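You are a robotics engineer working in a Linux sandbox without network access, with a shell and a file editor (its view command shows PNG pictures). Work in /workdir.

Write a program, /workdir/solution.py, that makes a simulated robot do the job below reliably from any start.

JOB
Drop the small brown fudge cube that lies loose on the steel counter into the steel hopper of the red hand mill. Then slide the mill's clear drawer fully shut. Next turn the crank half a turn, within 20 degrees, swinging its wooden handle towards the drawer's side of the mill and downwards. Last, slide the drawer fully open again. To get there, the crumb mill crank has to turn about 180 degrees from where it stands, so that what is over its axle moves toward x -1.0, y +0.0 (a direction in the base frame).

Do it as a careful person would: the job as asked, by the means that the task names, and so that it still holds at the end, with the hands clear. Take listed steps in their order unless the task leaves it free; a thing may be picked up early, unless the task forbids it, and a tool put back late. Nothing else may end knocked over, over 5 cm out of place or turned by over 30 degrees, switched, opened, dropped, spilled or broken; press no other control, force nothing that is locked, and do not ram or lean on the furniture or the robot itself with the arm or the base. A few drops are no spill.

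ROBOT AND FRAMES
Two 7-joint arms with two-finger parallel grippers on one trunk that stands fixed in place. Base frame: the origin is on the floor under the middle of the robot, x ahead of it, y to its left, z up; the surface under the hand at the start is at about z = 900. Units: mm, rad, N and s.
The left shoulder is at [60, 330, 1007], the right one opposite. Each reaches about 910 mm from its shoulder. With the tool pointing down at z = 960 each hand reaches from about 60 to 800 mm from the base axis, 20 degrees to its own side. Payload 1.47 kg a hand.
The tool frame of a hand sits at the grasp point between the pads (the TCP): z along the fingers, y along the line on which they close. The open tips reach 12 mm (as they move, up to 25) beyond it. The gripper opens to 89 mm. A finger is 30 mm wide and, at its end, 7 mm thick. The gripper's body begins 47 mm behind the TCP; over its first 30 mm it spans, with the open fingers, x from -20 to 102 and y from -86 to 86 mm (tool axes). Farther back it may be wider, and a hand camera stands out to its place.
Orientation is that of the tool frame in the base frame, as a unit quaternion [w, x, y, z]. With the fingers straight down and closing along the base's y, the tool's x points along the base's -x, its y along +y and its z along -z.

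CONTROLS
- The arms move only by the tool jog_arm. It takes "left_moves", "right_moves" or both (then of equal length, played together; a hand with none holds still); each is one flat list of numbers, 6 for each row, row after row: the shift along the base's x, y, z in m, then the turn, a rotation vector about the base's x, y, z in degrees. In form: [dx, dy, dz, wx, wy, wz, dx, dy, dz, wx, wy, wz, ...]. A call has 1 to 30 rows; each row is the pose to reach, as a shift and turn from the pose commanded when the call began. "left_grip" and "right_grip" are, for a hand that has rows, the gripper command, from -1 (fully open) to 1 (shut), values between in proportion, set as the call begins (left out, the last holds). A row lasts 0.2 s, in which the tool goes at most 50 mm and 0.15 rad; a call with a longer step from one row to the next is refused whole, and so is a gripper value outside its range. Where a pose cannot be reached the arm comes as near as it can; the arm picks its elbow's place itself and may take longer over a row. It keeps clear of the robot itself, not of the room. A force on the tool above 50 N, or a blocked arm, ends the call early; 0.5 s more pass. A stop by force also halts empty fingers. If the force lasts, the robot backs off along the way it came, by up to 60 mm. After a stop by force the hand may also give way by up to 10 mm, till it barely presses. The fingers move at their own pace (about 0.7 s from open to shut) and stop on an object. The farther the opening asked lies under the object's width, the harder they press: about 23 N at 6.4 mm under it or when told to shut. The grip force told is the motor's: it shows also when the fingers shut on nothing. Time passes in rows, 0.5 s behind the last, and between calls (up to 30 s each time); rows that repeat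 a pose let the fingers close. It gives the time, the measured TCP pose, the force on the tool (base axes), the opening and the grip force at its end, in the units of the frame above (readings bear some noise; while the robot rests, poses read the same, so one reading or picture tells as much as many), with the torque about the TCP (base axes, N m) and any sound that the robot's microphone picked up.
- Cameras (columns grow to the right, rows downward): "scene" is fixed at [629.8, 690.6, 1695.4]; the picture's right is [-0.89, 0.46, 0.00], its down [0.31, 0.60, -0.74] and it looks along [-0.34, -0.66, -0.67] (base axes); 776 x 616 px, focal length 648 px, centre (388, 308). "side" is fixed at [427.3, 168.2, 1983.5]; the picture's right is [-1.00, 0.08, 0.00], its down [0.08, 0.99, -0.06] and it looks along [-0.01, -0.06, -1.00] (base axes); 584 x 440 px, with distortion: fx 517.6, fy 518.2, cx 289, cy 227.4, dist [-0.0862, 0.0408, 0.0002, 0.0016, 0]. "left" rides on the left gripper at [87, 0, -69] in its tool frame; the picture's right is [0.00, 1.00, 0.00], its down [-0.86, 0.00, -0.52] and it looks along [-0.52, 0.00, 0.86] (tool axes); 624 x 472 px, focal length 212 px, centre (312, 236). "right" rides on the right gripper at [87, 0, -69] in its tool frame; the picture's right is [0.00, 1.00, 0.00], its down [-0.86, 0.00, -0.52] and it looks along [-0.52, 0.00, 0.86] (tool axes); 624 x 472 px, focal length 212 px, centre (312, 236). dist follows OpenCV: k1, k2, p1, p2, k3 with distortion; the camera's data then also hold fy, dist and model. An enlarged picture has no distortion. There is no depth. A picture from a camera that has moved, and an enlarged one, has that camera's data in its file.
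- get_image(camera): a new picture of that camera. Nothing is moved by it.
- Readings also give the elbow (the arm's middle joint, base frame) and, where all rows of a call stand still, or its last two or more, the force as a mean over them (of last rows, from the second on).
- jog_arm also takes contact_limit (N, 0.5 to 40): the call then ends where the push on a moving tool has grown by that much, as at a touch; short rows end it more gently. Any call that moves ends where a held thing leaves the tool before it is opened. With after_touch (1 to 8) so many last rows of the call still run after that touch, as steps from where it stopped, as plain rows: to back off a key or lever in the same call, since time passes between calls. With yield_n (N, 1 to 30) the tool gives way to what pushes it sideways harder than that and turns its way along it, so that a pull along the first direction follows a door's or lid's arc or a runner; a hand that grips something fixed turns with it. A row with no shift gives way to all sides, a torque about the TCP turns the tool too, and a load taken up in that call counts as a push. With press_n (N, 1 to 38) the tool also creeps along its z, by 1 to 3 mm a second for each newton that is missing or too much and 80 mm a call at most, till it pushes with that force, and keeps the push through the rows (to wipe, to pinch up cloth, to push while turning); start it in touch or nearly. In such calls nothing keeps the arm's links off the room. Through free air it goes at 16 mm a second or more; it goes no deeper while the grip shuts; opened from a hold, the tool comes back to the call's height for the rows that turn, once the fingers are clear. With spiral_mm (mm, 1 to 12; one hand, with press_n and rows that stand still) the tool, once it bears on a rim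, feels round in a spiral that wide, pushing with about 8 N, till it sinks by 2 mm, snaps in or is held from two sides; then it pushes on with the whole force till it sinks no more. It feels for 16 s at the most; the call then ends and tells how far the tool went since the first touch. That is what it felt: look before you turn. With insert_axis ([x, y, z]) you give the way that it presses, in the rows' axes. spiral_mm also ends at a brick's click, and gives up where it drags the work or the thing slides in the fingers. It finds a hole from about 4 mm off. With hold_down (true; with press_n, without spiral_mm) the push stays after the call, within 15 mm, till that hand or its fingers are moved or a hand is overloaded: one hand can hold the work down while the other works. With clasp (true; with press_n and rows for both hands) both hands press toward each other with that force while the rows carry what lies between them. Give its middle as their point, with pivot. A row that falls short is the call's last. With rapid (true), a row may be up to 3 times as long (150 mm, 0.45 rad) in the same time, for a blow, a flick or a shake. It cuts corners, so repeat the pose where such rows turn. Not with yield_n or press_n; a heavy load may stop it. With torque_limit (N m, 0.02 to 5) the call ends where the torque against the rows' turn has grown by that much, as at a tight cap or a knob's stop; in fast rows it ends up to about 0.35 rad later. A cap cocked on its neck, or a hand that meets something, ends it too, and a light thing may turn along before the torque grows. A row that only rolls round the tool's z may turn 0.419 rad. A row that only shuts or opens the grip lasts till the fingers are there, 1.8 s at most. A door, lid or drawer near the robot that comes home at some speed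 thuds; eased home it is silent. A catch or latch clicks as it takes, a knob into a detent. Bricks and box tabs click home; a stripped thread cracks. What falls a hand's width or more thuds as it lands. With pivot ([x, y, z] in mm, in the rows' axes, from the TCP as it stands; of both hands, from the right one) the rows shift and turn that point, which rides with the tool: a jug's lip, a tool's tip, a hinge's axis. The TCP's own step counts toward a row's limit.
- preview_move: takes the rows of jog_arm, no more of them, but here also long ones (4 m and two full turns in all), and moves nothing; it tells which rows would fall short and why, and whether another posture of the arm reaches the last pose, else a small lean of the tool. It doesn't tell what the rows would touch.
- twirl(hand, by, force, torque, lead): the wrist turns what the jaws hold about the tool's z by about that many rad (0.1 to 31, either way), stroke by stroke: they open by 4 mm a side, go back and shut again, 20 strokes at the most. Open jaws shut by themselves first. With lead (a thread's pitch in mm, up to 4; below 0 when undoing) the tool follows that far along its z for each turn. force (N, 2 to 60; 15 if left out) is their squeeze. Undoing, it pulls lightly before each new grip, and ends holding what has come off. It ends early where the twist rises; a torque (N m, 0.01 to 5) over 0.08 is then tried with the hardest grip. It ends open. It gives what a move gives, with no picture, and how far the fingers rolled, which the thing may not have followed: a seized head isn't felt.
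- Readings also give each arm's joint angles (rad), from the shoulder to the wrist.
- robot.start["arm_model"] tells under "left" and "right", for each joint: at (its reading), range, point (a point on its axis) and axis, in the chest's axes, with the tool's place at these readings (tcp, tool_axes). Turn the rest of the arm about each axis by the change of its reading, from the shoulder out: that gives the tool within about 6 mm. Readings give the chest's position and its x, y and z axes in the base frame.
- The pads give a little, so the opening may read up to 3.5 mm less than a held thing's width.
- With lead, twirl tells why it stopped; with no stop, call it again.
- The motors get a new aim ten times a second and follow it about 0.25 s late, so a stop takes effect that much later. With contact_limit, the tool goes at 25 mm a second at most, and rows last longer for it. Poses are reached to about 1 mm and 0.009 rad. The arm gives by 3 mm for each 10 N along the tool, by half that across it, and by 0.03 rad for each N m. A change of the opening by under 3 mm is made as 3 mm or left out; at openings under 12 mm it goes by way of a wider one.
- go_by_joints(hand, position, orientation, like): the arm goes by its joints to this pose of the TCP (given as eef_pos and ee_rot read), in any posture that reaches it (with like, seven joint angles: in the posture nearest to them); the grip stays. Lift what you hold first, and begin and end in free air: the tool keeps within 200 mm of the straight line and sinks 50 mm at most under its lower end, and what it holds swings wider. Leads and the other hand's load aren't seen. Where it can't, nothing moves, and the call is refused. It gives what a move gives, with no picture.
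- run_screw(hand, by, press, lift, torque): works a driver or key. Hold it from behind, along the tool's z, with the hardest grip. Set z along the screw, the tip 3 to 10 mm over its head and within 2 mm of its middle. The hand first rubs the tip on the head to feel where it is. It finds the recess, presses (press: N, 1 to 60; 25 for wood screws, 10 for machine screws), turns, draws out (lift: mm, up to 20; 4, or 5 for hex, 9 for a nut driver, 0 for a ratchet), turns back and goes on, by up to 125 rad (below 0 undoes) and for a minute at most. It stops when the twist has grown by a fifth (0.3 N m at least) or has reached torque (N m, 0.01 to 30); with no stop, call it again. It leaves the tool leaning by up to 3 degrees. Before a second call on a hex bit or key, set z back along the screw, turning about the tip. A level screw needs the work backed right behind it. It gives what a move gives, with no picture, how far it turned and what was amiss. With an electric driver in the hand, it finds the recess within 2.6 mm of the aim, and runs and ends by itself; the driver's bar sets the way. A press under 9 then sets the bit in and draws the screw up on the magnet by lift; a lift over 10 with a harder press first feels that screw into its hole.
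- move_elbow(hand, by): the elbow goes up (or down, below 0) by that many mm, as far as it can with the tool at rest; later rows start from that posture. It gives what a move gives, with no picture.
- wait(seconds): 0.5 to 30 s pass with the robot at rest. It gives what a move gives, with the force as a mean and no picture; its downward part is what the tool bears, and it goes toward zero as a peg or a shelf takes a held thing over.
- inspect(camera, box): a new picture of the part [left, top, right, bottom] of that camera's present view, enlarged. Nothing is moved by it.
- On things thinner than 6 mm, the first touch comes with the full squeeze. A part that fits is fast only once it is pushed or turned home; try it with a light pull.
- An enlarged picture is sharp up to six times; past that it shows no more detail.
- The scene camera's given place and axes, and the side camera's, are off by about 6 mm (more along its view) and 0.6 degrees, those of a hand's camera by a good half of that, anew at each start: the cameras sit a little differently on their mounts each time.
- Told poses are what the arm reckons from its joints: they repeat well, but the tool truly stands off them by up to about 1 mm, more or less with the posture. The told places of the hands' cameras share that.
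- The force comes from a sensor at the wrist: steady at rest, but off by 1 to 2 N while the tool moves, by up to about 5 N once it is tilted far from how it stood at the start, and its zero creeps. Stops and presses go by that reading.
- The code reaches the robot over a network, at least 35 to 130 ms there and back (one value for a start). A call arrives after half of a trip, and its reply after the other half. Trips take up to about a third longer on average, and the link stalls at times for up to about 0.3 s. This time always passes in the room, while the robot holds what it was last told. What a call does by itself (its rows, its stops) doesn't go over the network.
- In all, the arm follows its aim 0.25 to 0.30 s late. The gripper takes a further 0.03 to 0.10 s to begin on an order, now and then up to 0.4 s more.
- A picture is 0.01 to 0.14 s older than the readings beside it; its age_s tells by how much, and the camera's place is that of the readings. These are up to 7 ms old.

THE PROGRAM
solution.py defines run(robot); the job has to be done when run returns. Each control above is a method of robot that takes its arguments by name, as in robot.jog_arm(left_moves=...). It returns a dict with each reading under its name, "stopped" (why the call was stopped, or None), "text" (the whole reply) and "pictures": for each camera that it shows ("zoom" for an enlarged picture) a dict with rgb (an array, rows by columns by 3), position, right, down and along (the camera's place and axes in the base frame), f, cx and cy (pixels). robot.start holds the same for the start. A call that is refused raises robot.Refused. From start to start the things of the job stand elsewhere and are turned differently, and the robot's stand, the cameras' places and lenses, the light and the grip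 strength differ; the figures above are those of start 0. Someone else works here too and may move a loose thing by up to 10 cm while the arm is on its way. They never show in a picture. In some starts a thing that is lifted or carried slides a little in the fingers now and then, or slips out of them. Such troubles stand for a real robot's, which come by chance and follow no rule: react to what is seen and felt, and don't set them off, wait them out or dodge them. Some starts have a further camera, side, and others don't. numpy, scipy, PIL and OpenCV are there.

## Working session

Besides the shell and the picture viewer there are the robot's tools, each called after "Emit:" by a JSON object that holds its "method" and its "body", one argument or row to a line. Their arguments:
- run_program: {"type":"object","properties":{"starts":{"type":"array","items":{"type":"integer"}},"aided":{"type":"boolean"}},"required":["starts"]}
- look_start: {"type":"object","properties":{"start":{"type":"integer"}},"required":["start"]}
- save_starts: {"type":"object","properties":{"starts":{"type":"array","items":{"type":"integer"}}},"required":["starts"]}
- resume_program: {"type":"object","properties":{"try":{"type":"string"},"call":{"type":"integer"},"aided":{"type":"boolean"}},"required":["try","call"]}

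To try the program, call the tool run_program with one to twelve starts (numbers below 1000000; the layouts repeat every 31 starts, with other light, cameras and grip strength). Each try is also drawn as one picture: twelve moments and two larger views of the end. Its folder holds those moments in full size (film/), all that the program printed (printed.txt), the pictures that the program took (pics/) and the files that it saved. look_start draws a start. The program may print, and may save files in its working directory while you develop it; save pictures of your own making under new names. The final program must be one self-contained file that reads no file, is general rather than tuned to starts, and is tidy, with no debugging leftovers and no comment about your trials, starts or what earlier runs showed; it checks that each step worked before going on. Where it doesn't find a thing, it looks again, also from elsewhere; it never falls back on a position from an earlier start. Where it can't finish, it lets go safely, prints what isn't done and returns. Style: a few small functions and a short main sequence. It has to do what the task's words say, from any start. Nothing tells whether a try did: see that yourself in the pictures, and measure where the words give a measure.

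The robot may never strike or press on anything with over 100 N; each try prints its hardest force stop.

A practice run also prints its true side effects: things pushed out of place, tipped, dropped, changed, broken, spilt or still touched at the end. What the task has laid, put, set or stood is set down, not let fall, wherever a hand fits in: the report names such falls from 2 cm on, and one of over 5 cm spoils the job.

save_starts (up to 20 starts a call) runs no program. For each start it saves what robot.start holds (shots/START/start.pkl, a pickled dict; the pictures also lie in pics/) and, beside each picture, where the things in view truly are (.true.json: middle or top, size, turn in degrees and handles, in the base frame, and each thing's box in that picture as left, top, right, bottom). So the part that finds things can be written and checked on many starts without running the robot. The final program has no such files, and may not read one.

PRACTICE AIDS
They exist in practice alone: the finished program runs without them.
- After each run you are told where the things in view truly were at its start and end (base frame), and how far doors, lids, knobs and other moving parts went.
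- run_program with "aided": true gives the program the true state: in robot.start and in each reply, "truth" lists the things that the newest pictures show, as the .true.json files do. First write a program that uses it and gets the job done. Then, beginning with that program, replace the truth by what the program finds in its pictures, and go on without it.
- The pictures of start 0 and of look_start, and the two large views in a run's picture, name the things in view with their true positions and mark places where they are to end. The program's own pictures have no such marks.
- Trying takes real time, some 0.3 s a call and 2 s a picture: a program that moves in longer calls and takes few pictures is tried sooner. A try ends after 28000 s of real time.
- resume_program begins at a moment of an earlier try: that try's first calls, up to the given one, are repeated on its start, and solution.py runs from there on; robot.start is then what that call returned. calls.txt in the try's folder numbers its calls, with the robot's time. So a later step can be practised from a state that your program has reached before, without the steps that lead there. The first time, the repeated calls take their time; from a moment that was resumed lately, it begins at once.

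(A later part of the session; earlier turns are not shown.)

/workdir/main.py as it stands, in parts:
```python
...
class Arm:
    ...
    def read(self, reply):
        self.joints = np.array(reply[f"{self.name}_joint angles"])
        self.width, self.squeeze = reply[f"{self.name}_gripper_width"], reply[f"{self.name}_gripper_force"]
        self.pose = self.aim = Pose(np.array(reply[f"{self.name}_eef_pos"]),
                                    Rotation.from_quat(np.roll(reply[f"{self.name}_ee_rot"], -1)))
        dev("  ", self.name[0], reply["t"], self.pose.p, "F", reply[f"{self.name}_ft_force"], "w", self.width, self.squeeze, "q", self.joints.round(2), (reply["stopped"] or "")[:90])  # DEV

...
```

Emit:
{"method": "run_program", "body": {
  "starts": [4050,4044,4045,4037,4033,4046,4057,4036]
}}

```text
start 4050: the program ran to its end; ended at 131 s after 59 calls; force stops 0; side effects: none; picture: runs/052_start4050/film.png
truly, at the start (base frame, mm): fudge piece middle [465.0, 174.0, 908.0], turned -134.0 degrees; crumb mill hopper top [580.0, 70.0, 1065.0], turned -90.0 degrees; crumb mill drawer middle [476.0, 70.0, 939.0], slid to 90.0 (shut 0.0, open 90.0); crumb mill crank middle [580.0, 56.0, 1036.0], turned to 0.0 degrees (shut 0.0, open 360.0)
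truly, at the end (base frame, mm): fudge piece middle [603.0, 45.0, 1069.0], turned -90.0 degrees; crumb mill hopper top [580.0, 70.0, 1065.0], turned -90.0 degrees; crumb mill drawer middle [476.0, 70.0, 939.0], slid to 90.0 (shut 0.0, open 90.0); crumb mill crank middle [581.0, 56.0, 1024.0], turned to 186.0 degrees (shut 0.0, open 360.0); juice beaker middle [478.0, -300.0, 937.0], turned 180.0 degrees; induction plate heat dial middle [539.0, 390.0, 937.0], turned to 210.0 degrees (shut 210.0, open 0.0); citrus press lever middle [715.0, -490.0, 1280.0], turned to 80.0 degrees (shut 80.0, open 0.0)
truly, parts that move: crumb mill drawer slides from 0 (shut) to 90 (open) mm: 90 at the start, -0 to 90 on the way, 90 at the end; crumb mill crank turns from 0 (shut) to 360 (open) degrees: 0 at the start, 0 to 186 on the way, 186 at the end; induction plate heat dial turns from 210 (shut) to 0 (open) degrees: 210 at the start, 210 to 210 on the way, 210 at the end; citrus press lever turns from 80 (shut) to 0 (open) degrees: 80 at the start, 80 to 80 on the way, 80 at the end; sugar cupboard door turns from 0 (shut) to 110 (open) degrees: 0 at the start, 0 to 0 on the way, 0 at the end; whisk drawer slides from 0 (shut) to 595 (open) mm: 0 at the start, 0 to 0 on the way, 0 at the end
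Done.

start 4044: the program ran to its end; ended at 226 s after 124 calls; force stops 0; side effects: none; picture: runs/052_start4044/film.png
truly, at the start (base frame, mm): fudge piece middle [503.0, 228.0, 908.0], turned -107.0 degrees; crumb mill hopper top [530.0, 20.0, 1065.0], turned -90.0 degrees; crumb mill drawer middle [426.0, 20.0, 939.0], slid to 90.0 (shut 0.0, open 90.0); crumb mill crank middle [530.0, 6.0, 1036.0], turned to 0.0 degrees (shut 0.0, open 360.0); crumb mill middle [530.0, 20.0, 1017.0], turned -90.0 degrees
truly, at the end (base frame, mm): fudge piece middle [546.0, -2.0, 1072.0], turned 0.0 degrees; crumb mill hopper top [530.0, 20.0, 1065.0], turned -90.0 degrees; crumb mill drawer middle [426.0, 20.0, 939.0], slid to 90.0 (shut 0.0, open 90.0); crumb mill crank middle [530.0, 6.0, 1024.0], turned to 180.9 degrees (shut 0.0, open 360.0); juice beaker middle [428.0, -350.0, 937.0], turned 180.0 degrees; induction plate heat dial middle [489.0, 340.0, 937.0], turned to 210.0 degrees (shut 210.0, open 0.0); citrus press lever middle [665.0, -540.0, 1280.0], turned to 80.0 degrees (shut 80.0, open 0.0)
truly, parts that move: crumb mill drawer slides from 0 (shut) to 90 (open) mm: 90 at the start, -0 to 90 on the way, 90 at the end; crumb mill crank turns from 0 (shut) to 360 (open) degrees: 0 at the start, 0 to 180.9 on the way, 180.9 at the end; induction plate heat dial turns from 210 (shut) to 0 (open) degrees: 210 at the start, 210 to 210 on the way, 210 at the end; citrus press lever turns from 80 (shut) to 0 (open) degrees: 80 at the start, 80 to 80 on the way, 80 at the end; whisk drawer slides from 0 (shut) to 595 (open) mm: 0 at the start, 0 to 0 on the way, 0 at the end
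feed_hopper: the fingers missed the cube
feed_hopper: the cube slipped from the fingers
feed_hopper: the cube slipped from the fingers
Done.

start 4045: the program ran to its end; ended at 137 s after 59 calls; force stops 0; side effects: none; picture: runs/052_start4045/film.png
truly, at the start (base frame, mm): fudge piece middle [459.0, 238.0, 908.0], turned 80.0 degrees; crumb mill hopper top [580.0, 120.0, 1065.0], turned -90.0 degrees; crumb mill drawer middle [476.0, 120.0, 939.0], slid to 90.0 (shut 0.0, open 90.0); crumb mill crank middle [580.0, 107.0, 1036.0], turned to 0.0 degrees (shut 0.0, open 360.0)
truly, at the end (base frame, mm): fudge piece middle [596.0, 141.0, 1072.0], turned 0.0 degrees; crumb mill hopper top [580.0, 120.0, 1065.0], turned -90.0 degrees; crumb mill drawer middle [476.0, 120.0, 939.0], slid to 90.0 (shut 0.0, open 90.0); crumb mill crank middle [580.0, 107.0, 1024.0], turned to 180.4 degrees (shut 0.0, open 360.0); juice beaker middle [478.0, -250.0, 937.0], turned -180.0 degrees; citrus press lever middle [715.0, -440.0, 1280.0], turned to 80.0 degrees (shut 80.0, open 0.0); induction plate heat dial middle [539.0, 440.0, 937.0], turned to 210.0 degrees (shut 210.0, open 0.0)
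truly, parts that move: crumb mill drawer slides from 0 (shut) to 90 (open) mm: 90 at the start, -0 to 90 on the way, 90 at the end; crumb mill crank turns from 0 (shut) to 360 (open) degrees: 0 at the start, 0 to 180.4 on the way, 180.4 at the end; induction plate heat dial turns from 210 (shut) to 0 (open) degrees: 210 at the start, 210 to 210 on the way, 210 at the end; citrus press lever turns from 80 (shut) to 0 (open) degrees: 80 at the start, 80 to 80 on the way, 80 at the end; sugar cupboard door turns from 0 (shut) to 110 (open) degrees: 0 at the start, 0 to 0 on the way, 0 at the end; whisk drawer slides from 0 (shut) to 595 (open) mm: 0 at the start, 0 to 0 on the way, 0 at the end
Done.

start 4037: the program ran to its end; ended at 131 s after 87 calls; force stops 0; side effects: fudge piece on the floor; picture: runs/052_start4037/film.png
truly, at the start (base frame, mm): fudge piece middle [735.0, -100.0, 908.0], turned 87.0 degrees; crumb mill hopper top [730.0, -230.0, 1065.0], turned -90.0 degrees; crumb mill drawer middle [626.0, -230.0, 939.0], slid to 90.0 (shut 0.0, open 90.0); crumb mill crank middle [730.0, -244.0, 1036.0], turned to 0.0 degrees (shut 0.0, open 360.0); saucepan lid middle [716.0, 592.0, 1015.0], turned -80.0 degrees
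truly, at the end (base frame, mm): fudge piece middle [1200.0, 819.0, 11.0], turned 122.0 degrees; crumb mill hopper top [730.0, -230.0, 1065.0], turned -90.0 degrees; crumb mill drawer middle [626.0, -230.0, 939.0], slid to 89.9 (shut 0.0, open 90.0); crumb mill crank middle [730.0, -244.0, 1036.0], turned to -0.0 degrees (shut 0.0, open 360.0)
truly, parts that move: crumb mill drawer slides from 0 (shut) to 90 (open) mm: 90 at the start, 89.9 to 90 on the way, 89.9 at the end; crumb mill crank turns from 0 (shut) to 360 (open) degrees: 0 at the start, 0 to 0 on the way, -0 at the end; induction plate heat dial turns from 210 (shut) to 0 (open) degrees: 210 at the start, 210 to 210 on the way, 210 at the end; citrus press lever turns from 80 (shut) to 0 (open) degrees: 80 at the start, 80 to 80 on the way, 80 at the end
feed_hopper: the cube slipped from the fingers
feed_hopper: the cube was not found
feed_hopper: the cube was not found
feed_hopper: the cube was not found
Not done: feed_hopper, shut_drawer, turn_crank, open_drawer

start 4033: the program ran to its end; ended at 192 s after 94 calls; force stops 0; side effects: none; picture: runs/052_start4033/film.png
truly, at the start (base frame, mm): fudge piece middle [376.0, 173.0, 908.0], turned -34.0 degrees; crumb mill hopper top [530.0, 70.0, 1065.0], turned -90.0 degrees; crumb mill drawer middle [426.0, 70.0, 939.0], slid to 90.0 (shut 0.0, open 90.0); crumb mill crank middle [530.0, 56.0, 1036.0], turned to 0.0 degrees (shut 0.0, open 360.0); crumb mill middle [530.0, 70.0, 1017.0], turned -90.0 degrees
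truly, at the end (base frame, mm): fudge piece middle [516.0, 61.0, 1070.0], turned -90.0 degrees; crumb mill hopper top [530.0, 70.0, 1065.0], turned -90.0 degrees; crumb mill drawer middle [426.0, 70.0, 939.0], slid to 90.0 (shut 0.0, open 90.0); crumb mill crank middle [530.0, 56.0, 1024.0], turned to 177.1 degrees (shut 0.0, open 360.0); juice beaker middle [428.0, -300.0, 937.0], turned 180.0 degrees; citrus press lever middle [665.0, -490.0, 1280.0], turned to 80.0 degrees (shut 80.0, open 0.0); induction plate heat dial middle [489.0, 390.0, 937.0], turned to 210.0 degrees (shut 210.0, open 0.0)
truly, parts that move: crumb mill drawer slides from 0 (shut) to 90 (open) mm: 90 at the start, -0 to 90 on the way, 90 at the end; crumb mill crank turns from 0 (shut) to 360 (open) degrees: 0 at the start, 0 to 177.1 on the way, 177.1 at the end; induction plate heat dial turns from 210 (shut) to 0 (open) degrees: 210 at the start, 210 to 210 on the way, 210 at the end; citrus press lever turns from 80 (shut) to 0 (open) degrees: 80 at the start, 80 to 80 on the way, 80 at the end; sugar cupboard door turns from 0 (shut) to 110 (open) degrees: 0 at the start, 0 to 0 on the way, 0 at the end; whisk drawer slides from 0 (shut) to 595 (open) mm: 0 at the start, 0 to 0 on the way, 0 at the end
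feed_hopper: the fingers missed the cube
Done.

start 4046: the program ran to its end; ended at 128 s after 60 calls; force stops 0; side effects: none; picture: runs/052_start4046/film.png
truly, at the start (base frame, mm): fudge piece middle [619.0, 243.0, 908.0], turned -142.0 degrees; crumb mill hopper top [580.0, 20.0, 1065.0], turned -90.0 degrees; crumb mill drawer middle [476.0, 20.0, 939.0], slid to 90.0 (shut 0.0, open 90.0); crumb mill crank middle [580.0, 7.0, 1036.0], turned to 0.0 degrees (shut 0.0, open 360.0)
truly, at the end (base frame, mm): fudge piece middle [557.0, 25.0, 1069.0], turned 180.0 degrees; crumb mill hopper top [580.0, 20.0, 1065.0], turned -90.0 degrees; crumb mill drawer middle [476.0, 20.0, 939.0], slid to 90.0 (shut 0.0, open 90.0); crumb mill crank middle [580.0, 7.0, 1024.0], turned to 183.2 degrees (shut 0.0, open 360.0); juice beaker middle [478.0, -350.0, 937.0], turned -180.0 degrees; induction plate heat dial middle [539.0, 340.0, 937.0], turned to 210.0 degrees (shut 210.0, open 0.0)
truly, parts that move: crumb mill drawer slides from 0 (shut) to 90 (open) mm: 90 at the start, -0 to 90 on the way, 90 at the end; crumb mill crank turns from 0 (shut) to 360 (open) degrees: 0 at the start, 0 to 183.2 on the way, 183.2 at the end; induction plate heat dial turns from 210 (shut) to 0 (open) degrees: 210 at the start, 210 to 210 on the way, 210 at the end; citrus press lever turns from 80 (shut) to 0 (open) degrees: 80 at the start, 80 to 80 on the way, 80 at the end; whisk drawer slides from 0 (shut) to 595 (open) mm: 0 at the start, 0 to 0 on the way, 0 at the end
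Done.

start 4057: the program ran to its end; ended at 137 s after 59 calls; force stops 0; side effects: none; picture: runs/052_start4057/film.png
truly, at the start (base frame, mm): fudge piece middle [482.0, 426.0, 908.0], turned 113.0 degrees; crumb mill hopper top [580.0, 70.0, 1065.0], turned -90.0 degrees; crumb mill drawer middle [476.0, 70.0, 939.0], slid to 90.0 (shut 0.0, open 90.0); crumb mill crank middle [580.0, 56.0, 1036.0], turned to 0.0 degrees (shut 0.0, open 360.0)
truly, at the end (base frame, mm): fudge piece middle [566.0, 55.0, 1070.0], turned 90.0 degrees; crumb mill hopper top [580.0, 70.0, 1065.0], turned -90.0 degrees; crumb mill drawer middle [476.0, 70.0, 939.0], slid to 90.0 (shut 0.0, open 90.0); crumb mill crank middle [580.0, 56.0, 1024.0], turned to 180.9 degrees (shut 0.0, open 360.0); juice beaker middle [478.0, -300.0, 937.0], turned 180.0 degrees; induction plate heat dial middle [539.0, 390.0, 937.0], turned to 210.0 degrees (shut 210.0, open 0.0); citrus press lever middle [715.0, -490.0, 1280.0], turned to 80.0 degrees (shut 80.0, open 0.0)
truly, parts that move: crumb mill drawer slides from 0 (shut) to 90 (open) mm: 90 at the start, -0 to 90 on the way, 90 at the end; crumb mill crank turns from 0 (shut) to 360 (open) degrees: 0 at the start, 0 to 180.9 on the way, 180.9 at the end; induction plate heat dial turns from 210 (shut) to 0 (open) degrees: 210 at the start, 210 to 210 on the way, 210 at the end; citrus press lever turns from 80 (shut) to 0 (open) degrees: 80 at the start, 80 to 80 on the way, 80 at the end; whisk drawer slides from 0 (shut) to 595 (open) mm: 0 at the start, 0 to 0 on the way, 0 at the end
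Done.

start 4036: the program ran to its end; ended at 138 s after 60 calls; force stops 0; side effects: none; picture: runs/052_start4036/film.png
truly, at the start (base frame, mm): fudge piece middle [390.0, 505.0, 908.0], turned -137.0 degrees; crumb mill hopper top [580.0, 120.0, 1065.0], turned -90.0 degrees; crumb mill drawer middle [476.0, 120.0, 939.0], slid to 90.0 (shut 0.0, open 90.0); crumb mill crank middle [580.0, 107.0, 1036.0], turned to 0.0 degrees (shut 0.0, open 360.0); juice beaker middle [478.0, -250.0, 937.0], turned -180.0 degrees; citrus press lever middle [715.0, -440.0, 1280.0], turned to 80.0 degrees (shut 80.0, open 0.0)
truly, at the end (base frame, mm): fudge piece middle [557.0, 107.0, 1069.0], turned 180.0 degrees; crumb mill hopper top [580.0, 120.0, 1065.0], turned -90.0 degrees; crumb mill drawer middle [476.0, 120.0, 939.0], slid to 90.0 (shut 0.0, open 90.0); crumb mill crank middle [580.0, 107.0, 1024.0], turned to 181.5 degrees (shut 0.0, open 360.0); juice beaker middle [478.0, -250.0, 937.0], turned -180.0 degrees; citrus press lever middle [715.0, -440.0, 1280.0], turned to 80.0 degrees (shut 80.0, open 0.0); induction plate heat dial middle [539.0, 440.0, 937.0], turned to 210.0 degrees (shut 210.0, open 0.0)
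truly, parts that move: crumb mill drawer slides from 0 (shut) to 90 (open) mm: 90 at the start, -0 to 90 on the way, 90 at the end; crumb mill crank turns from 0 (shut) to 360 (open) degrees: 0 at the start, 0 to 181.5 on the way, 181.5 at the end; citrus press lever turns from 80 (shut) to 0 (open) degrees: 80 at the start, 80 to 80 on the way, 80 at the end; induction plate heat dial turns from 210 (shut) to 0 (open) degrees: 210 at the start, 210 to 210 on the way, 210 at the end; whisk drawer slides from 0 (shut) to 595 (open) mm: 0 at the start, 0 to 0 on the way, 0 at the end
Done.
```

```bash
cd /workdir; head -60 runs/052_start4037/log.txt | cut -c1-230; echo; cat runs/052_start4037/calls.txt | head -40 | cut -c1-200; ls runs/052_start4037/pics | head -40
```

```text
   l 0.0 [ 433.5  329.9 1228.9] F [0.0, 0.0, 0.0] w 88.8 0.2 q [ 1.72 -0.7  -0.91  1.44 -0.62  2.09 -2.54] 
   r 0.0 [ 211.9 -240.1 1330. ] F [0.0, 0.0, 0.0] w 88.8 0.0 q [ 0.95 -0.53 -0.15  1.34 -0.11  2.33 -2.4 ] 
   l 2.9 [ 299.8  329.6 1299.7] F [0.0, 0.1, -0.1] w 88.8 0.2 q [ 0.03 -0.45 -0.01  1.44 -0.01  2.15 -1.56] 
   r 4.7 [ 300.1 -330.4 1300.4] F [0.1, -0.1, 0.1] w 88.8 0.1 q [ 0.02 -0.44 -0.01  1.43 -0.    2.16 -1.56] 
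   r 7.0 [ 479.1 -281.7 1139.9] F [0.2, -0.2, -0.6] w 88.8 0.1 q [ 0.05 -0.58  0.08  2.27 -0.03  0.93 -1.44] 
mill [[0.3, 731.65, -233.99, 892.12, -0.65]]
cubes [(0.92, [738.0, -122.0, 911.0], 4, 16), (0.27, [961.0, -170.0, 911.0], 120, 16), (0.2, [959.0, -242.0, 908.0], 76, 22)]
cubes []
cubes [(0.46, [721.0, -94.0, 911.0], 140, 16), (0.36, [1028.0, -410.0, 911.0], 132, 16)]
   r 10.5 [ 730.8 -190.1 1197.7] F [0.2, 0.0, -0.2] w 88.8 0.1 q [ 0.1   0.41  0.13  1.05 -0.01  1.16 -1.66] 
cubes [(0.93, [735.0, -101.0, 908.0], 88, 22), (0.68, [1010.0, -215.0, 911.0], 160, 16), (0.66, [944.0, -214.0, 911.0], 176, 16)]
grasp right [734.5 -94.4 937.4] [ 0.33 -0.33 -0.88] [0.94 0.08 0.32]
   r 15.9 [ 706.7  -66.8 1012.9] F [-0.2, 0.3, -0.7] w 38.0 0.1 q [ 0.53  0.76  0.01  0.91 -0.49  1.38  0.58] 
cubes [(0.91, [734.0, -98.0, 908.0], 88, 22)]
carry [ 724.6 -235.  1118.6] [ 0.37  0.05 -0.93] [0.92 0.13 0.37]
way 3
   r 20.8 [733.4 -90.8 936.2] F [0.3, 0.1, 0.2] w 38.0 0.1 q [ 0.48  0.82 -0.    1.03 -0.5   1.19  0.61] 
   r 23.0 [733.7 -90.6 934.3] F [0.1, 0.2, -0.1] w 30.0 0.1 q [ 0.48  0.82 -0.    1.03 -0.5   1.19  0.61] 
   r 24.2 [733.7 -90.6 934.3] F [0.2, 0.1, 0.0] w 26.8 0.1 q [ 0.48  0.82 -0.    1.03 -0.5   1.19  0.61] 
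   r 25.4 [733.7 -90.6 934.5] F [0.1, 0.0, 0.1] w 24.4 0.6 q [ 0.48  0.82 -0.    1.03 -0.5   1.19  0.61] 
   r 26.8 [733.7 -90.5 934.6] F [0.3, -0.2, 2.0] w 23.2 5.7 q [ 0.48  0.82 -0.    1.03 -0.51  1.18  0.62] 
   r 31.2 [ 694.8 -210.9 1184.6] F [0.2, 0.1, -0.5] w 20.8 0.0 q [ 0.14  0.37  0.07  1.06 -0.06  1.33  0.06] stopped in row 19 (right hand): the held thing left the tool; the commanded pose is now th
!! feed_hopper: the cube slipped from the fingers
   r 33.8 [ 300.  -330.3 1299.4] F [0.1, 0.1, 0.0] w 20.8 0.2 q [ 0.03 -0.46 -0.02  1.45 -0.01  2.14 -1.56] 
   r 36.2 [ 485.6 -287.6 1140.3] F [0.1, 0.2, -0.1] w 20.8 0.1 q [ 0.05 -0.56  0.06  2.25 -0.03  0.93 -1.44] 
mill [[0.31, 731.5, -233.86, 891.93, -0.56]]
   r 39.6 [ 740.9 -295.  1198.6] F [0.4, -0.3, -0.1] w 20.8 0.1 q [ 0.01  0.4   0.03  1.04  0.04  1.18 -1.68] 
hopper 0
cubes [(0.26, [953.0, -311.0, 908.0], 16, 22), (0.24, [961.0, -170.0, 911.0], 128, 16), (0.18, [959.0, -240.0, 911.0], 104, 16)]
cubes []
cubes [(0.63, [1014.0, -283.0, 911.0], 152, 16), (0.55, [1014.0, -221.0, 908.0], 80, 22)]
   r 42.2 [ 646.  -107.7 1192.2] F [0.1, -0.5, 0.9] w 20.8 0.1 q [ 0.32  0.48  0.06  0.82 -0.01  1.59 -0.93] 
cubes [(0.62, [940.0, -145.0, 911.0], 0, 16), (0.53, [940.0, -208.0, 911.0], 172, 16)]
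   r 44.9 [ 300.9 -329.3 1299.5] F [-0.2, 0.0, 0.1] w 20.8 0.1 q [ 0.03 -0.44 -0.01  1.44 -0.01  2.15 -1.56] 
   r 49.4 [ 801.6 -132.7 1190.6] F [0.6, -0.2, -0.3] w 20.8 0.1 q [ 0.18  0.55  0.11  1.   -0.    0.8  -0.95] 
cubes [(0.6, [1011.0, -209.0, 911.0], 152, 16), (0.55, [1013.0, -145.0, 911.0], 176, 16), (0.48, [946.0, -209.0, 911.0], 144, 16)]
   r 52.6 [ 300.3 -330.5 1300. ] F [-0.2, -0.3, -0.1] w 20.8 0.1 q [ 0.04 -0.44 -0.02  1.44 -0.01  2.15 -1.56] 
   l 55.2 [ 608.3  243.4 1191.9] F [-0.8, -0.1, 1.0] w 88.8 0.1 q [ 0.11  0.53  0.1   0.64 -0.05  1.97 -0.95] 
cubes []
cubes []
   l 58.1 [ 300.7  329.5 1300.5] F [0.0, -0.3, 0.0] w 88.8 0.1 q [-0.   -0.44  0.    1.43  0.    2.15 -1.57] 
   r 61.5 [ 570.7 -463.  1191.7] F [-0.3, -0.1, 0.3] w 20.8 0.1 q [-0.11  0.34 -0.22  0.95  0.08  1.86 -1.73] 
cubes []
cubes []
   r 64.7 [ 763.6 -445.9 1190.3] F [0.2, -0.4, 0.3] w 20.8 0.1 q [-0.05  0.58 -0.26  0.81  0.21  1.25 -1.02] 
cubes [(0.4, [949.0, -239.0, 911.0], 32, 16), (0.36, [938.0, -215.0, 911.0], 28, 16), (0.31, [995.0, -288.0, 911.0], 56, 16)]
cubes [(0.24, [946.0, -289.0, 908.0], 64, 22), (0.23, [1011.0, -294.0, 908.0], 48, 22)]
!! feed_hopper: the cube was not found
   r 67.7 [ 300.5 -330.5 1300.1] F [-0.2, 0.1, 0.2] w 20.8 0.0 q [ 0.03 -0.44 -0.02  1.44 -0.01  2.15 -1.56] 
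   r 69.9 [ 485.4 -288.  1140.7] F [0.5, 0.0, 0.5] w 20.8 0.0 q [ 0.02 -0.56  0.08  2.25 -0.02  0.93 -1.46] 
mill [[0.31, 731.44, -233.73, 891.45, -0.58]]
   r 72.6 [ 740.8 -294.6 1197.3] F [0.0, 0.3, -0.1] w 20.8 0.0 q [ 0.02  0.4   0.03  1.06  0.04  1.16 -1.68] 
hopper 0
cubes [(0.23, [961.0, -173.0, 908.0], 68, 22), (0.21, [954.0, -312.0, 908.0], 36, 22), (0.18, [959.0, -240.0, 911.0], 104, 16)]
cubes []
cubes [(0.55, [1014.0, -283.0, 911.0], 168, 16), (0.42, [1015.0, -217.0, 911.0], 0, 16)]
   r 75.2 [ 647.4 -107.8 1189.9] F [0.1, -0.1, 0.1] w 20.8 0.0 q [ 0.32  0.47  0.06  0.84 -0.01  1.57 -0.94] 
cubes [(0.62, [941.0, -146.0, 911.0], 0, 16), (0.53, [941.0, -208.0, 911.0], 172, 16), (0.35, [993.0, -146.0, 908.0], 20, 22)]
   r 77.2 [ 300.1 -330.6 1300. ] F [-0.2, 0.1, 0.2] w 20.8 0.2 q [ 0.03 -0.45 -0.02  1.44 -0.01  2.15 -1.56] 
   r 81.5 [ 801.8 -132.2 1191.2] F [0.8, 0.3, 0.3] w 20.8 0.0 q [ 0.18  0.56  0.11  1.   -0.01  0.81 -0.94] 

1 2.9 s go_by_joints
2 4.7 s go_by_joints
3 7.0 s jog_arm
4 7.1 s inspect
5 10.5 s jog_arm
6 10.6 s inspect
7 15.9 s jog_arm
8 15.9 s inspect
9 20.8 s jog_arm
10 23.0 s jog_arm
11 24.2 s jog_arm
12 25.4 s jog_arm
13 26.8 s jog_arm
14 31.2 s jog_arm
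15 33.8 s go_by_joints
16 36.2 s jog_arm
17 36.3 s inspect
18 39.6 s jog_arm
19 39.6 s inspect
20 39.8 s get_image
21 39.9 s get_image
22 40.0 s get_image
23 42.2 s jog_arm
24 42.2 s inspect
25 44.9 s go_by_joints
26 49.4 s jog_arm
27 49.5 s inspect
28 52.6 s go_by_joints
29 55.2 s jog_arm
30 55.3 s inspect
31 55.4 s get_image
32 58.1 s go_by_joints
33 61.5 s jog_arm
34 61.5 s inspect
35 61.7 s get_image
36 64.7 s jog_arm
37 64.8 s inspect
38 64.9 s get_image
39 67.7 s go_by_joints
40 69.9 s jog_arm
000_left.json
000_left.png
000_right.json
000_right.png
000_scene.json
000_scene.png
000_side.json
000_side.png
005_zoom.json
005_zoom.png
007_zoom.json
007_zoom.png
010_zoom.json
010_zoom.png
022_zoom.json
022_zoom.png
024_zoom.json
024_zoom.png
025_scene.json
025_scene.png
026_left.json
026_left.png
027_right.json
027_right.png
029_zoom.json
029_zoom.png
033_zoom.json
033_zoom.png
037_zoom.json
037_zoom.png
038_left.json
038_left.png
042_zoom.json
042_zoom.png
043_right.json
043_right.png
046_zoom.json
046_zoom.png
047_right.json
047_right.png
```

View /workdir/runs/052_start4037/film.png

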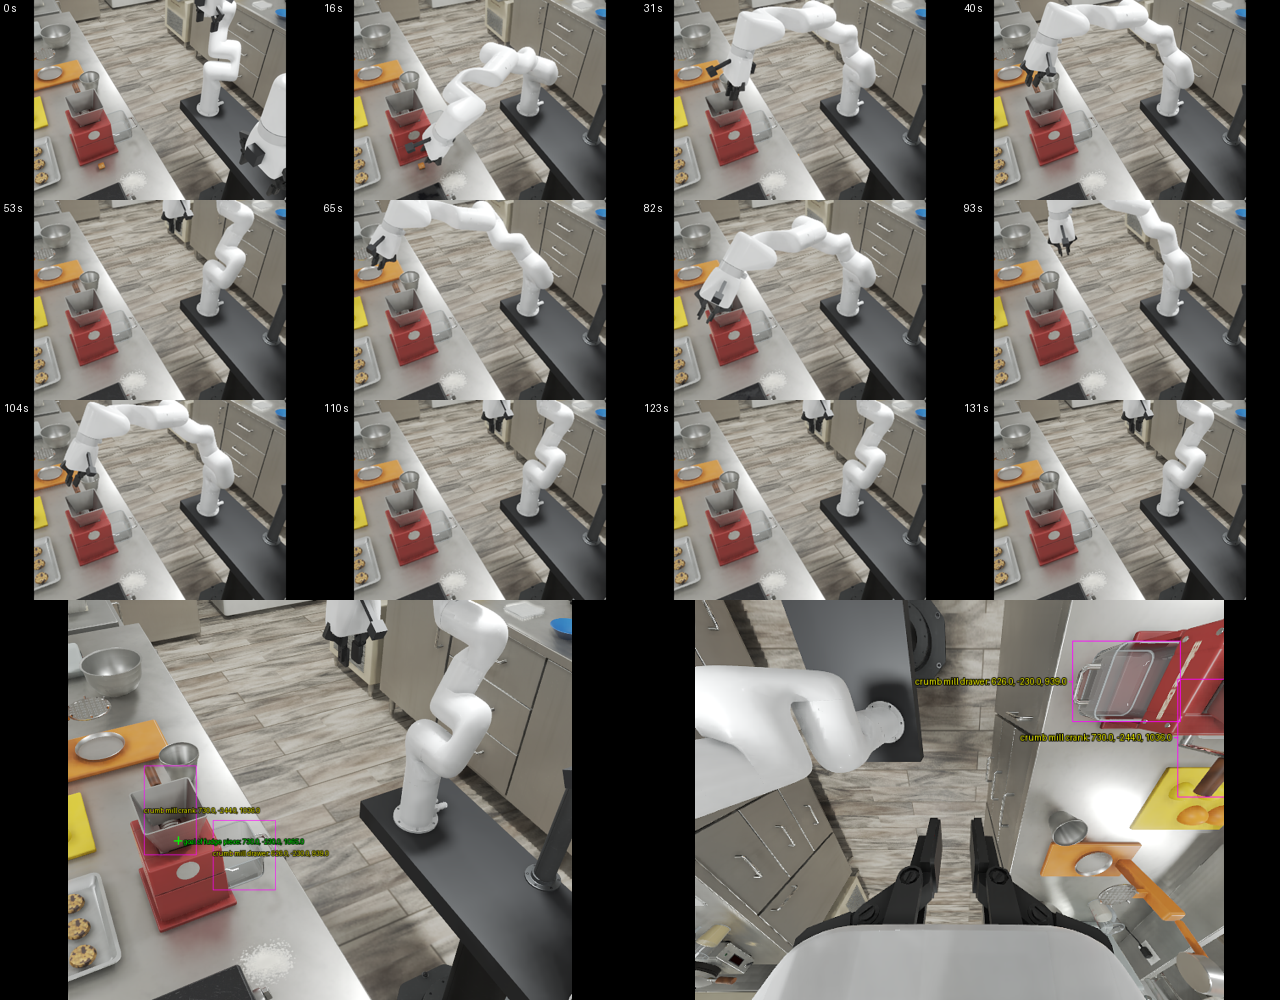

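```bash
cd /workdir; cat > t37.py <<'E'
import glob,re,numpy as np
for f in sorted(glob.glob('runs/0[345]*/log.txt')):
    L=open(f).read().splitlines()
    mill=None
    for i,l in enumerate(L):
        m=re.match(r'mill \[\[([^\]]*)\]',l)
        if m and m.group(1): mill=np.array(eval(m.group(1)))[1:4]
        if 'held thing left' in l:
            p=np.array([float(x) for x in re.search(r'\[([^\]]*)\]',l).group(1).split()])
            prev=L[i-1]
            w=re.search(r' w ([\d.]+) ([\d.]+)',prev)
            g=[x for x in L[:i] if x.startswith('grasp')]
            nxt=next((x for x in L[i+1:] if x.startswith('grasp') or x.startswith('drag') or x.startswith('drawer') or 'not found' in x),'')
            hop=next((x for x in L[i+1:] if x.startswith('hopper')),'')
            q=re.search(r'\[([^\]]*)\]',nxt)
            q=(np.array([float(x) for x in q.group(1).split()])-mill)[:2].round() if q else nxt[:30]
            print(f[5:-8],'slip at',(p-[mill[0],mill[1],900]).round(),'grip',w.groups() if w else prev[:20],re.search(r'row \d+',l).group(0),hop,'next',q)
E
python t37.py; grep -h "fudge piece middle" runs/049_start4050/* 2>/dev/null | head -3 | cut -c1-200; ls runs/052_start4037
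```

```text
034_start22 slip at [111.  72.  30.] grip ('33.1', '0.1') row 3 hopper 637 next drawer miss -0.6
035_start177 slip at [108.  76.  30.] grip ('32.4', '0.0') row 3 hopper 643 next drawer miss -3.6
035_start61 slip at [-13.   7. 288.] grip ('22.6', '7.2') row 21 hopper 788 next drawer miss 2.0
042_start518 slip at [-14. 121. 288.] grip ('22.4', '7.2') row 16 hopper 9 next [-34. 170.]
042_start549 slip at [ 79. 153. 151.] grip ('22.8', '5.2') row 7 hopper 7 next [ 91. 133.]
042_start580 slip at [ 69. 144. 157.] grip ('22.9', '5.1') row 7 hopper 3 next [ 63. 128.]
042_start580 slip at [-16. 155. 288.] grip ('15.2', '5.7') row 13 hopper 2 next !! feed_hopper: the cube was n
042_start611 slip at [99. 71. 35.] grip ('28.1', '0.0') row 3 hopper 634 next drawer miss -2.6
043_start1154 slip at [-79. 155. 220.] grip ('23.8', '5.7') row 10 hopper 0 next [-11. 228.]
043_start1154 slip at [  4. 195.  33.] grip ('17.9', '0.2') row 3 hopper 491 next drawer miss 0.3
043_start999 slip at [-26. 163. 115.] grip ('24.0', '4.2') row 5 hopper 3 next [-11. 140.]
052_start4037 slip at [-37.  23. 285.] grip ('23.2', '5.7') row 19 hopper 0 next !! feed_hopper: the cube was n
052_start4044 slip at [-12. 123. 281.] grip ('21.2', '5.1') row 13 hopper 10 next [-73. 173.]
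052_start4044 slip at [-43. 179. 168.] grip ('21.6', '3.9') row 8 hopper 8 next [-36. 202.]
calls.txt
film
film.png
log.txt
pics
printed.txt
solution.py
```

```bash
cd /workdir; grep -v '^cubes' runs/052_start4044/log.txt | cut -c1-200 | head -90
```

```text
   l 0.0 [ 278.9  158.1 1330.1] F [0.0, 0.0, 0.0] w 88.8 0.0 q [ 0.75 -0.24 -0.05  1.14 -0.02  2.24 -2.46] 
   r 0.0 [ 295.4 -123.7 1329.8] F [0.0, 0.0, 0.0] w 88.8 0.0 q [ 0.65 -0.13  0.06  1.03  0.01  2.24 -2.43] 
   l 2.0 [ 300.1  330.1 1300. ] F [0.1, -0.2, -0.4] w 88.8 0.1 q [ 0.03 -0.45 -0.01  1.44 -0.01  2.15 -1.56] 
   r 3.8 [ 299.5 -330.4 1299.4] F [-0.1, -0.2, -0.1] w 88.8 0.0 q [ 0.02 -0.45 -0.01  1.44 -0.01  2.15 -1.56] 
   r 6.4 [ 295.   -42.2 1140.3] F [-0.3, -0.5, -0.2] w 88.8 0.0 q [ 0.04 -0.87  0.7   2.21  0.22  1.23 -0.95] 
mill [[0.36, 532.36, 21.79, 898.76, -0.11]]
   r 7.8 [ 266.1  -41.9 1190.6] F [-0.5, -0.4, -0.1] w 88.8 0.0 q [ 0.04 -0.89  0.66  2.06  0.21  1.39 -0.95] 
   r 9.4 [ 299.9 -330.1 1299.8] F [0.0, 0.0, 0.1] w 88.8 0.0 q [ 0.01 -0.45 -0.01  1.44  0.    2.15 -1.57] 
   l 11.6 [ 514.8  286.  1191. ] F [0.0, 0.1, 0.1] w 88.8 0.0 q [ 0.1   0.02  0.    1.36  0.    1.76 -1.71] 
grasp left [499.1 226.5 928.7] [-0.14  0.1  -0.98] [ 0.82 -0.55 -0.17]
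   l 16.8 [ 510.9  217.8 1012.5] F [0.2, -0.1, 0.9] w 38.0 0.1 q [ 0.24  0.09  0.04  1.77 -0.06  1.44 -0.3 ] 
carry [ 528.2   24.5 1119.4] [ 0.22 -0.14 -0.97] [ 0.81 -0.53  0.26]
way 3
   l 21.8 [502.  224.7 928.9] F [0.3, -0.1, 0.9] w 38.0 0.1 q [ 0.23  0.11  0.04  2.   -0.07  1.2  -0.3 ] 
   l 23.2 [502.  224.6 928.9] F [-0.1, 0.0, 0.7] w 29.2 0.1 q [ 0.23  0.11  0.04  2.   -0.07  1.2  -0.3 ] 
   l 24.4 [502.  224.6 928.9] F [-0.2, 0.0, 0.8] w 26.0 0.0 q [ 0.23  0.11  0.04  2.   -0.07  1.2  -0.3 ] 
   l 25.6 [502.  224.6 928.9] F [0.0, -0.2, 0.6] w 23.1 0.0 q [ 0.23  0.11  0.04  2.   -0.07  1.2  -0.3 ] 
   l 26.8 [502.  224.6 928.9] F [0.0, -0.2, 0.8] w 19.9 0.0 q [ 0.23  0.11  0.04  2.   -0.07  1.2  -0.3 ] 
   l 28.0 [502.  224.6 928.9] F [-0.2, -0.4, 0.8] w 17.2 0.1 q [ 0.23  0.11  0.04  2.   -0.07  1.2  -0.3 ] 
   l 29.2 [502.  224.6 928.9] F [0.0, -0.2, 0.8] w 14.1 0.0 q [ 0.23  0.11  0.04  2.   -0.07  1.2  -0.3 ] 
!! feed_hopper: the fingers missed the cube
   l 31.2 [ 540.1  199.  1190.4] F [0.2, 0.0, 0.3] w 14.1 0.1 q [ 0.26  0.43  0.06  0.78 -0.08  2.09 -0.31] 
   l 33.4 [ 299.7  329.9 1300. ] F [0.2, -0.4, 0.2] w 14.1 0.0 q [ 0.02 -0.45 -0.01  1.44 -0.    2.15 -1.56] 
   r 35.9 [ 287.   -35.  1140.3] F [-1.0, -0.4, -0.3] w 88.8 0.1 q [ 0.02 -0.88  0.72  2.19  0.24  1.25 -0.94] 
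mill [[0.35, 532.6, 21.47, 898.97, -0.16]]
   r 37.2 [ 258.   -35.3 1189.5] F [-0.4, -0.4, -0.2] w 88.8 0.2 q [ 0.04 -0.88  0.68  2.04  0.21  1.4  -0.92] 
   r 38.8 [ 299.2 -330.8 1300.1] F [-0.7, -0.3, 0.2] w 88.8 0.0 q [ 0.01 -0.45 -0.01  1.44  0.    2.15 -1.57] 
   l 41.4 [ 525.5   83.2 1191.3] F [-0.2, 0.0, 1.0] w 14.1 0.0 q [ 0.26  0.35  0.35  0.94 -0.13  1.87 -0.9 ] 
hopper 5
   l 43.5 [ 535.5  226.5 1189.6] F [0.4, -0.4, 0.1] w 14.1 0.0 q [-0.03  0.14  0.28  1.23 -0.04  1.78 -1.68] 
grasp left [511.8 171.7 930.2] [ 0.31 -0.15 -0.94] [ 0.84 -0.41  0.34]
   l 48.9 [ 486.3  184.7 1010.6] F [0.5, -0.3, -0.9] w 38.0 0.2 q [-0.05 -0.35  0.33  2.36  0.24  0.78 -0.32] 
carry [ 528.5   24.2 1119.4] [ 0.22 -0.14 -0.97] [ 0.81 -0.53  0.26]
way 3
   l 54.4 [515.2 168.5 930. ] F [0.8, -0.4, -1.2] w 38.0 0.0 q [-0.06 -0.12  0.39  2.4   0.18  0.52 -0.26] 
   l 55.8 [515.2 168.6 930.1] F [0.3, -0.2, -1.1] w 29.2 0.1 q [-0.06 -0.12  0.39  2.4   0.17  0.52 -0.26] 
   l 57.0 [515.2 168.6 930.1] F [0.6, -0.3, -1.1] w 26.0 0.0 q [-0.06 -0.12  0.39  2.4   0.17  0.52 -0.26] 
   l 58.2 [515.2 168.6 930.1] F [0.7, -0.4, -1.2] w 23.1 0.1 q [-0.06 -0.12  0.39  2.4   0.17  0.52 -0.26] 
   l 59.4 [515.2 168.6 930.2] F [0.6, -0.3, -1.1] w 21.2 5.1 q [-0.06 -0.12  0.39  2.4   0.17  0.52 -0.26] 
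   l 62.5 [ 520.8  144.3 1181. ] F [0.4, -0.3, -0.9] w 18.5 0.1 q [-0.07 -0.11  0.39  1.61  0.11  1.38 -0.26] stopped in row 13 (left hand): the held thing left the tool; the commanded pose is now the
!! feed_hopper: the cube slipped from the fingers
   l 64.7 [ 300.   330.2 1299.7] F [0.2, -0.2, -0.5] w 18.5 0.1 q [ 0.04 -0.45 -0.02  1.44 -0.01  2.15 -1.55] 
   r 67.3 [ 287.8  -34.5 1139.8] F [-0.5, -0.3, -0.1] w 88.8 0.1 q [ 0.02 -0.88  0.73  2.19  0.24  1.25 -0.94] 
mill [[0.35, 532.27, 21.87, 898.97, -0.07]]
   r 68.5 [ 258.7  -34.8 1190.3] F [-0.4, -0.4, -0.3] w 88.8 0.2 q [ 0.04 -0.88  0.68  2.04  0.21  1.4  -0.92] 
   r 70.2 [ 299.5 -330.1 1299.9] F [0.0, 0.1, 0.1] w 88.8 0.0 q [ 0.01 -0.45 -0.    1.44  0.    2.15 -1.57] 
   l 73.6 [ 524.4   84.6 1192.2] F [0.4, -0.2, 0.1] w 18.5 0.0 q [ 0.27  0.34  0.33  0.95 -0.11  1.87 -0.91] 
hopper 10
   l 76.8 [ 481.4  251.2 1191. ] F [0.2, -0.3, -0.2] w 18.5 0.1 q [-0.02 -0.08  0.19  1.48  0.01  1.74 -1.73] 
grasp left [460.  194.2 928.7] [-0.14 -0.1  -0.98] [-0.8  -0.58  0.17]
   l 81.0 [ 471.3  202.4 1013. ] F [-0.2, -0.3, 0.5] w 37.6 0.0 q [ 0.03 -0.06  0.2   1.96  0.15  1.36 -2.33] 
carry [ 528.2   24.6 1119.4] [ 0.22 -0.14 -0.97] [ 0.43 -0.88  0.22]
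way 2
   l 86.1 [461.7 197.1 929.4] F [-0.2, -0.1, 0.7] w 37.6 0.0 q [ 0.04 -0.03  0.21  2.17  0.16  1.12 -2.34] 
   l 87.5 [461.8 197.1 929.4] F [0.0, -0.1, 0.7] w 28.3 0.0 q [ 0.04 -0.03  0.21  2.17  0.16  1.12 -2.34] 
   l 88.7 [461.8 197.1 929.4] F [-0.2, -0.1, 0.7] w 25.6 0.2 q [ 0.04 -0.03  0.21  2.17  0.16  1.12 -2.34] 
   l 89.9 [461.8 197.1 929.4] F [-0.2, -0.1, 0.6] w 22.5 0.0 q [ 0.04 -0.03  0.21  2.17  0.16  1.12 -2.34] 
   l 91.0 [461.8 197.1 929.5] F [-0.1, -0.2, 0.6] w 21.6 3.9 q [ 0.04 -0.03  0.21  2.17  0.16  1.12 -2.34] 
   l 93.0 [ 488.8  201.1 1067.5] F [-0.1, -0.5, 0.0] w 19.5 0.1 q [ 0.01 -0.11  0.18  1.88  0.19  1.39 -1.92] stopped in row 8 (left hand): the held thing left the tool; the commanded pose is now the 
!! feed_hopper: the cube slipped from the fingers
   l 94.5 [ 494.3  222.  1190.1] F [-0.2, -0.4, 0.2] w 19.5 0.0 q [-0.   -0.01  0.15  1.42  0.18  1.75 -1.9 ] 
   l 96.5 [ 301.1  329.3 1300.3] F [0.0, -0.3, -0.2] w 19.5 0.1 q [ 0.02 -0.44 -0.01  1.44 -0.    2.15 -1.56] 
   r 99.1 [ 287.4  -35.2 1139.4] F [-0.4, -0.3, -0.4] w 88.8 0.0 q [ 0.02 -0.89  0.73  2.19  0.24  1.25 -0.94] 
mill [[0.34, 532.27, 21.75, 899.2, -0.09]]
   r 100.3 [ 258.   -35.1 1190.3] F [-0.2, -0.5, -0.2] w 88.8 0.0 q [ 0.04 -0.89  0.68  2.04  0.22  1.4  -0.92] 
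   r 101.9 [ 300.8 -329.8 1300.2] F [0.1, -0.2, -0.4] w 88.8 0.0 q [ 0.01 -0.45 -0.    1.44 -0.    2.15 -1.57] 
   l 105.4 [ 523.9   84.9 1191.6] F [0.3, -0.6, -0.1] w 19.5 0.1 q [ 0.25  0.33  0.35  0.97 -0.12  1.86 -0.9 ] 
hopper 8
   l 108.5 [ 512.8  282.5 1191.6] F [0.2, -0.3, -0.2] w 19.5 0.0 q [-0.08  0.01  0.19  1.37 -0.    1.75 -1.7 ] 
grasp left [496.6 223.6 926.5] [-0.  0. -1.] [ 0.24 -0.97 -0.  ]
   l 112.4 [ 495.4  223.5 1010.9] F [0.3, -0.2, 0.0] w 37.6 0.1 q [-0.01 -0.1   0.24  2.02  0.02  1.22 -1.1 ] 
carry [ 528.1   24.4 1119.4] [ 0.22 -0.14 -0.97] [ 0.43 -0.88  0.22]
way 2
   l 117.6 [496.  224.5 926. ] F [0.2, -0.4, 0.1] w 37.6 0.0 q [-0.   -0.02  0.24  2.19  0.    0.97 -1.09] 
   l 119.0 [496.  224.5 926. ] F [0.1, -0.3, -0.1] w 29.6 0.1 q [-0.   -0.02  0.24  2.19  0.    0.97 -1.09] 
   l 120.2 [496.  224.5 926. ] F [0.4, -0.2, -0.1] w 25.2 0.2 q [-0.   -0.02  0.24  2.19  0.    0.97 -1.09] 
   l 121.4 [496.  224.5 926. ] F [0.2, -0.3, 0.3] w 22.5 0.1 q [-0.   -0.02  0.24  2.19  0.    0.97 -1.09] 
   l 122.6 [496.  224.5 926. ] F [0.3, -0.3, 0.0] w 19.1 0.1 q [-0.   -0.02  0.24  2.19  0.    0.97 -1.09] 
   l 123.8 [496.  224.5 926. ] F [0.3, -0.2, -0.2] w 16.4 0.1 q [-0.   -0.02  0.24  2.19  0.    0.97 -1.09] 
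   l 125.0 [496.  224.5 926.1] F [0.4, -0.2, 0.1] w 15.5 5.7 q [-0.   -0.02  0.24  2.19  0.    0.97 -1.09] 
   l 129.6 [ 518.9   30.2 1187.7] F [0.8, -0.3, -1.3] w 15.5 5.5 q [ 0.18  0.1   0.43  1.38 -0.05  1.42 -0.49] 
   l 132.9 [ 527.4   24.9 1119.4] F [0.4, -0.3, -1.1] w 15.5 5.9 q [ 0.18  0.08  0.42  1.6  -0.04  1.21 -0.5 ] 
   l 134.3 [ 527.4   24.9 1119.4] F [0.3, -0.3, -0.9] w 23.1 0.0 q [ 0.18  0.08  0.42  1.6  -0.04  1.21 -0.5 ] 
   l 135.3 [ 518.4   30.8 1187.2] F [0.4, -0.3, -1.3] w 23.1 0.0 q [ 0.19  0.09  0.43  1.38 -0.04  1.41 -0.49] 
   l 136.9 [ 523.6   83.3 1190.8] F [0.4, -0.1, 0.1] w 23.1 0.1 q [ 0.2   0.34  0.43  0.97 -0.14  1.86 -0.88] 
hopper 526
   l 138.8 [ 299.4  329.8 1300.4] F [0.0, -0.3, -0.1] w 23.1 0.0 q [ 0.05 -0.45 -0.03  1.44 -0.01  2.15 -1.55] 
   r 141.3 [ 286.2  -35.1 1140. ] F [-0.5, 0.4, 0.4] w 88.8 0.0 q [ 0.03 -0.89  0.72  2.19  0.24  1.25 -0.94] 
mill [[0.36, 532.82, 21.16, 898.67, -0.19]]
   r 143.3 [264.7  21.2 982.3] F [-0.7, -0.5, -0.1] w 24.8 0.0 q [ 0.02 -0.99  1.18  2.51  0.37  0.79 -0.66] 
```

```bash
cd /workdir; grep -v '# DEV' main.py > solution.py; cp solution.py final_v28.py; python - <<'E'
import ast,re
s=open('solution.py').read()
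t=ast.parse(s)
print(len(s.splitlines()),'lines; longest',max(map(len,s.splitlines())))
names=[n.name for n in ast.walk(t) if isinstance(n,(ast.FunctionDef,ast.ClassDef))]
for n in t.body:
    if isinstance(n,ast.Assign):
        names+=[x.id for tg in n.targets for x in ast.walk(tg) if isinstance(x,ast.Name)]
    if isinstance(n,(ast.Import,ast.ImportFrom)):
        names+=[(a.asname or a.name) for a in n.names]
print('unused:',[n for n in names if len(re.findall(r'\b'+n+r'\b',s))<2 and not n.startswith('__')])
print('dev/open/truth:',re.findall(r'\bdev\(|\bopen\(|truth',s))
import solution
E
sed -n 1,22p solution.py
```

```text
849 lines; longest 116
unused: ['run']
dev/open/truth: []
"""Drop the fudge cube into the hand mill, shut the drawer, crank half a turn, open the drawer.

Lengths are in mm and angles in degrees, but for joint angles (rad). The mill's frame stands on
the counter under the hopper, with the drawer on its -x side and the crank on its -y side.
"""
from collections import namedtuple
from itertools import cycle, product

import cv2
import numpy as np
from scipy.ndimage import map_coordinates
from scipy.optimize import minimize
from scipy.spatial.transform import Rotation

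X, Y, Z = np.eye(3)
COUNTER = 900.0
TRAVEL_HEIGHT = COUNTER + 290
HOVER = 85
HOME_JOINTS = [0, -0.4, 0, 1.4, 0, 2.2, -1.57]
TRIES, SEARCHES = 15, 3

# The mill, in its own frame. Boxes are (lowest corner, highest corner).
```

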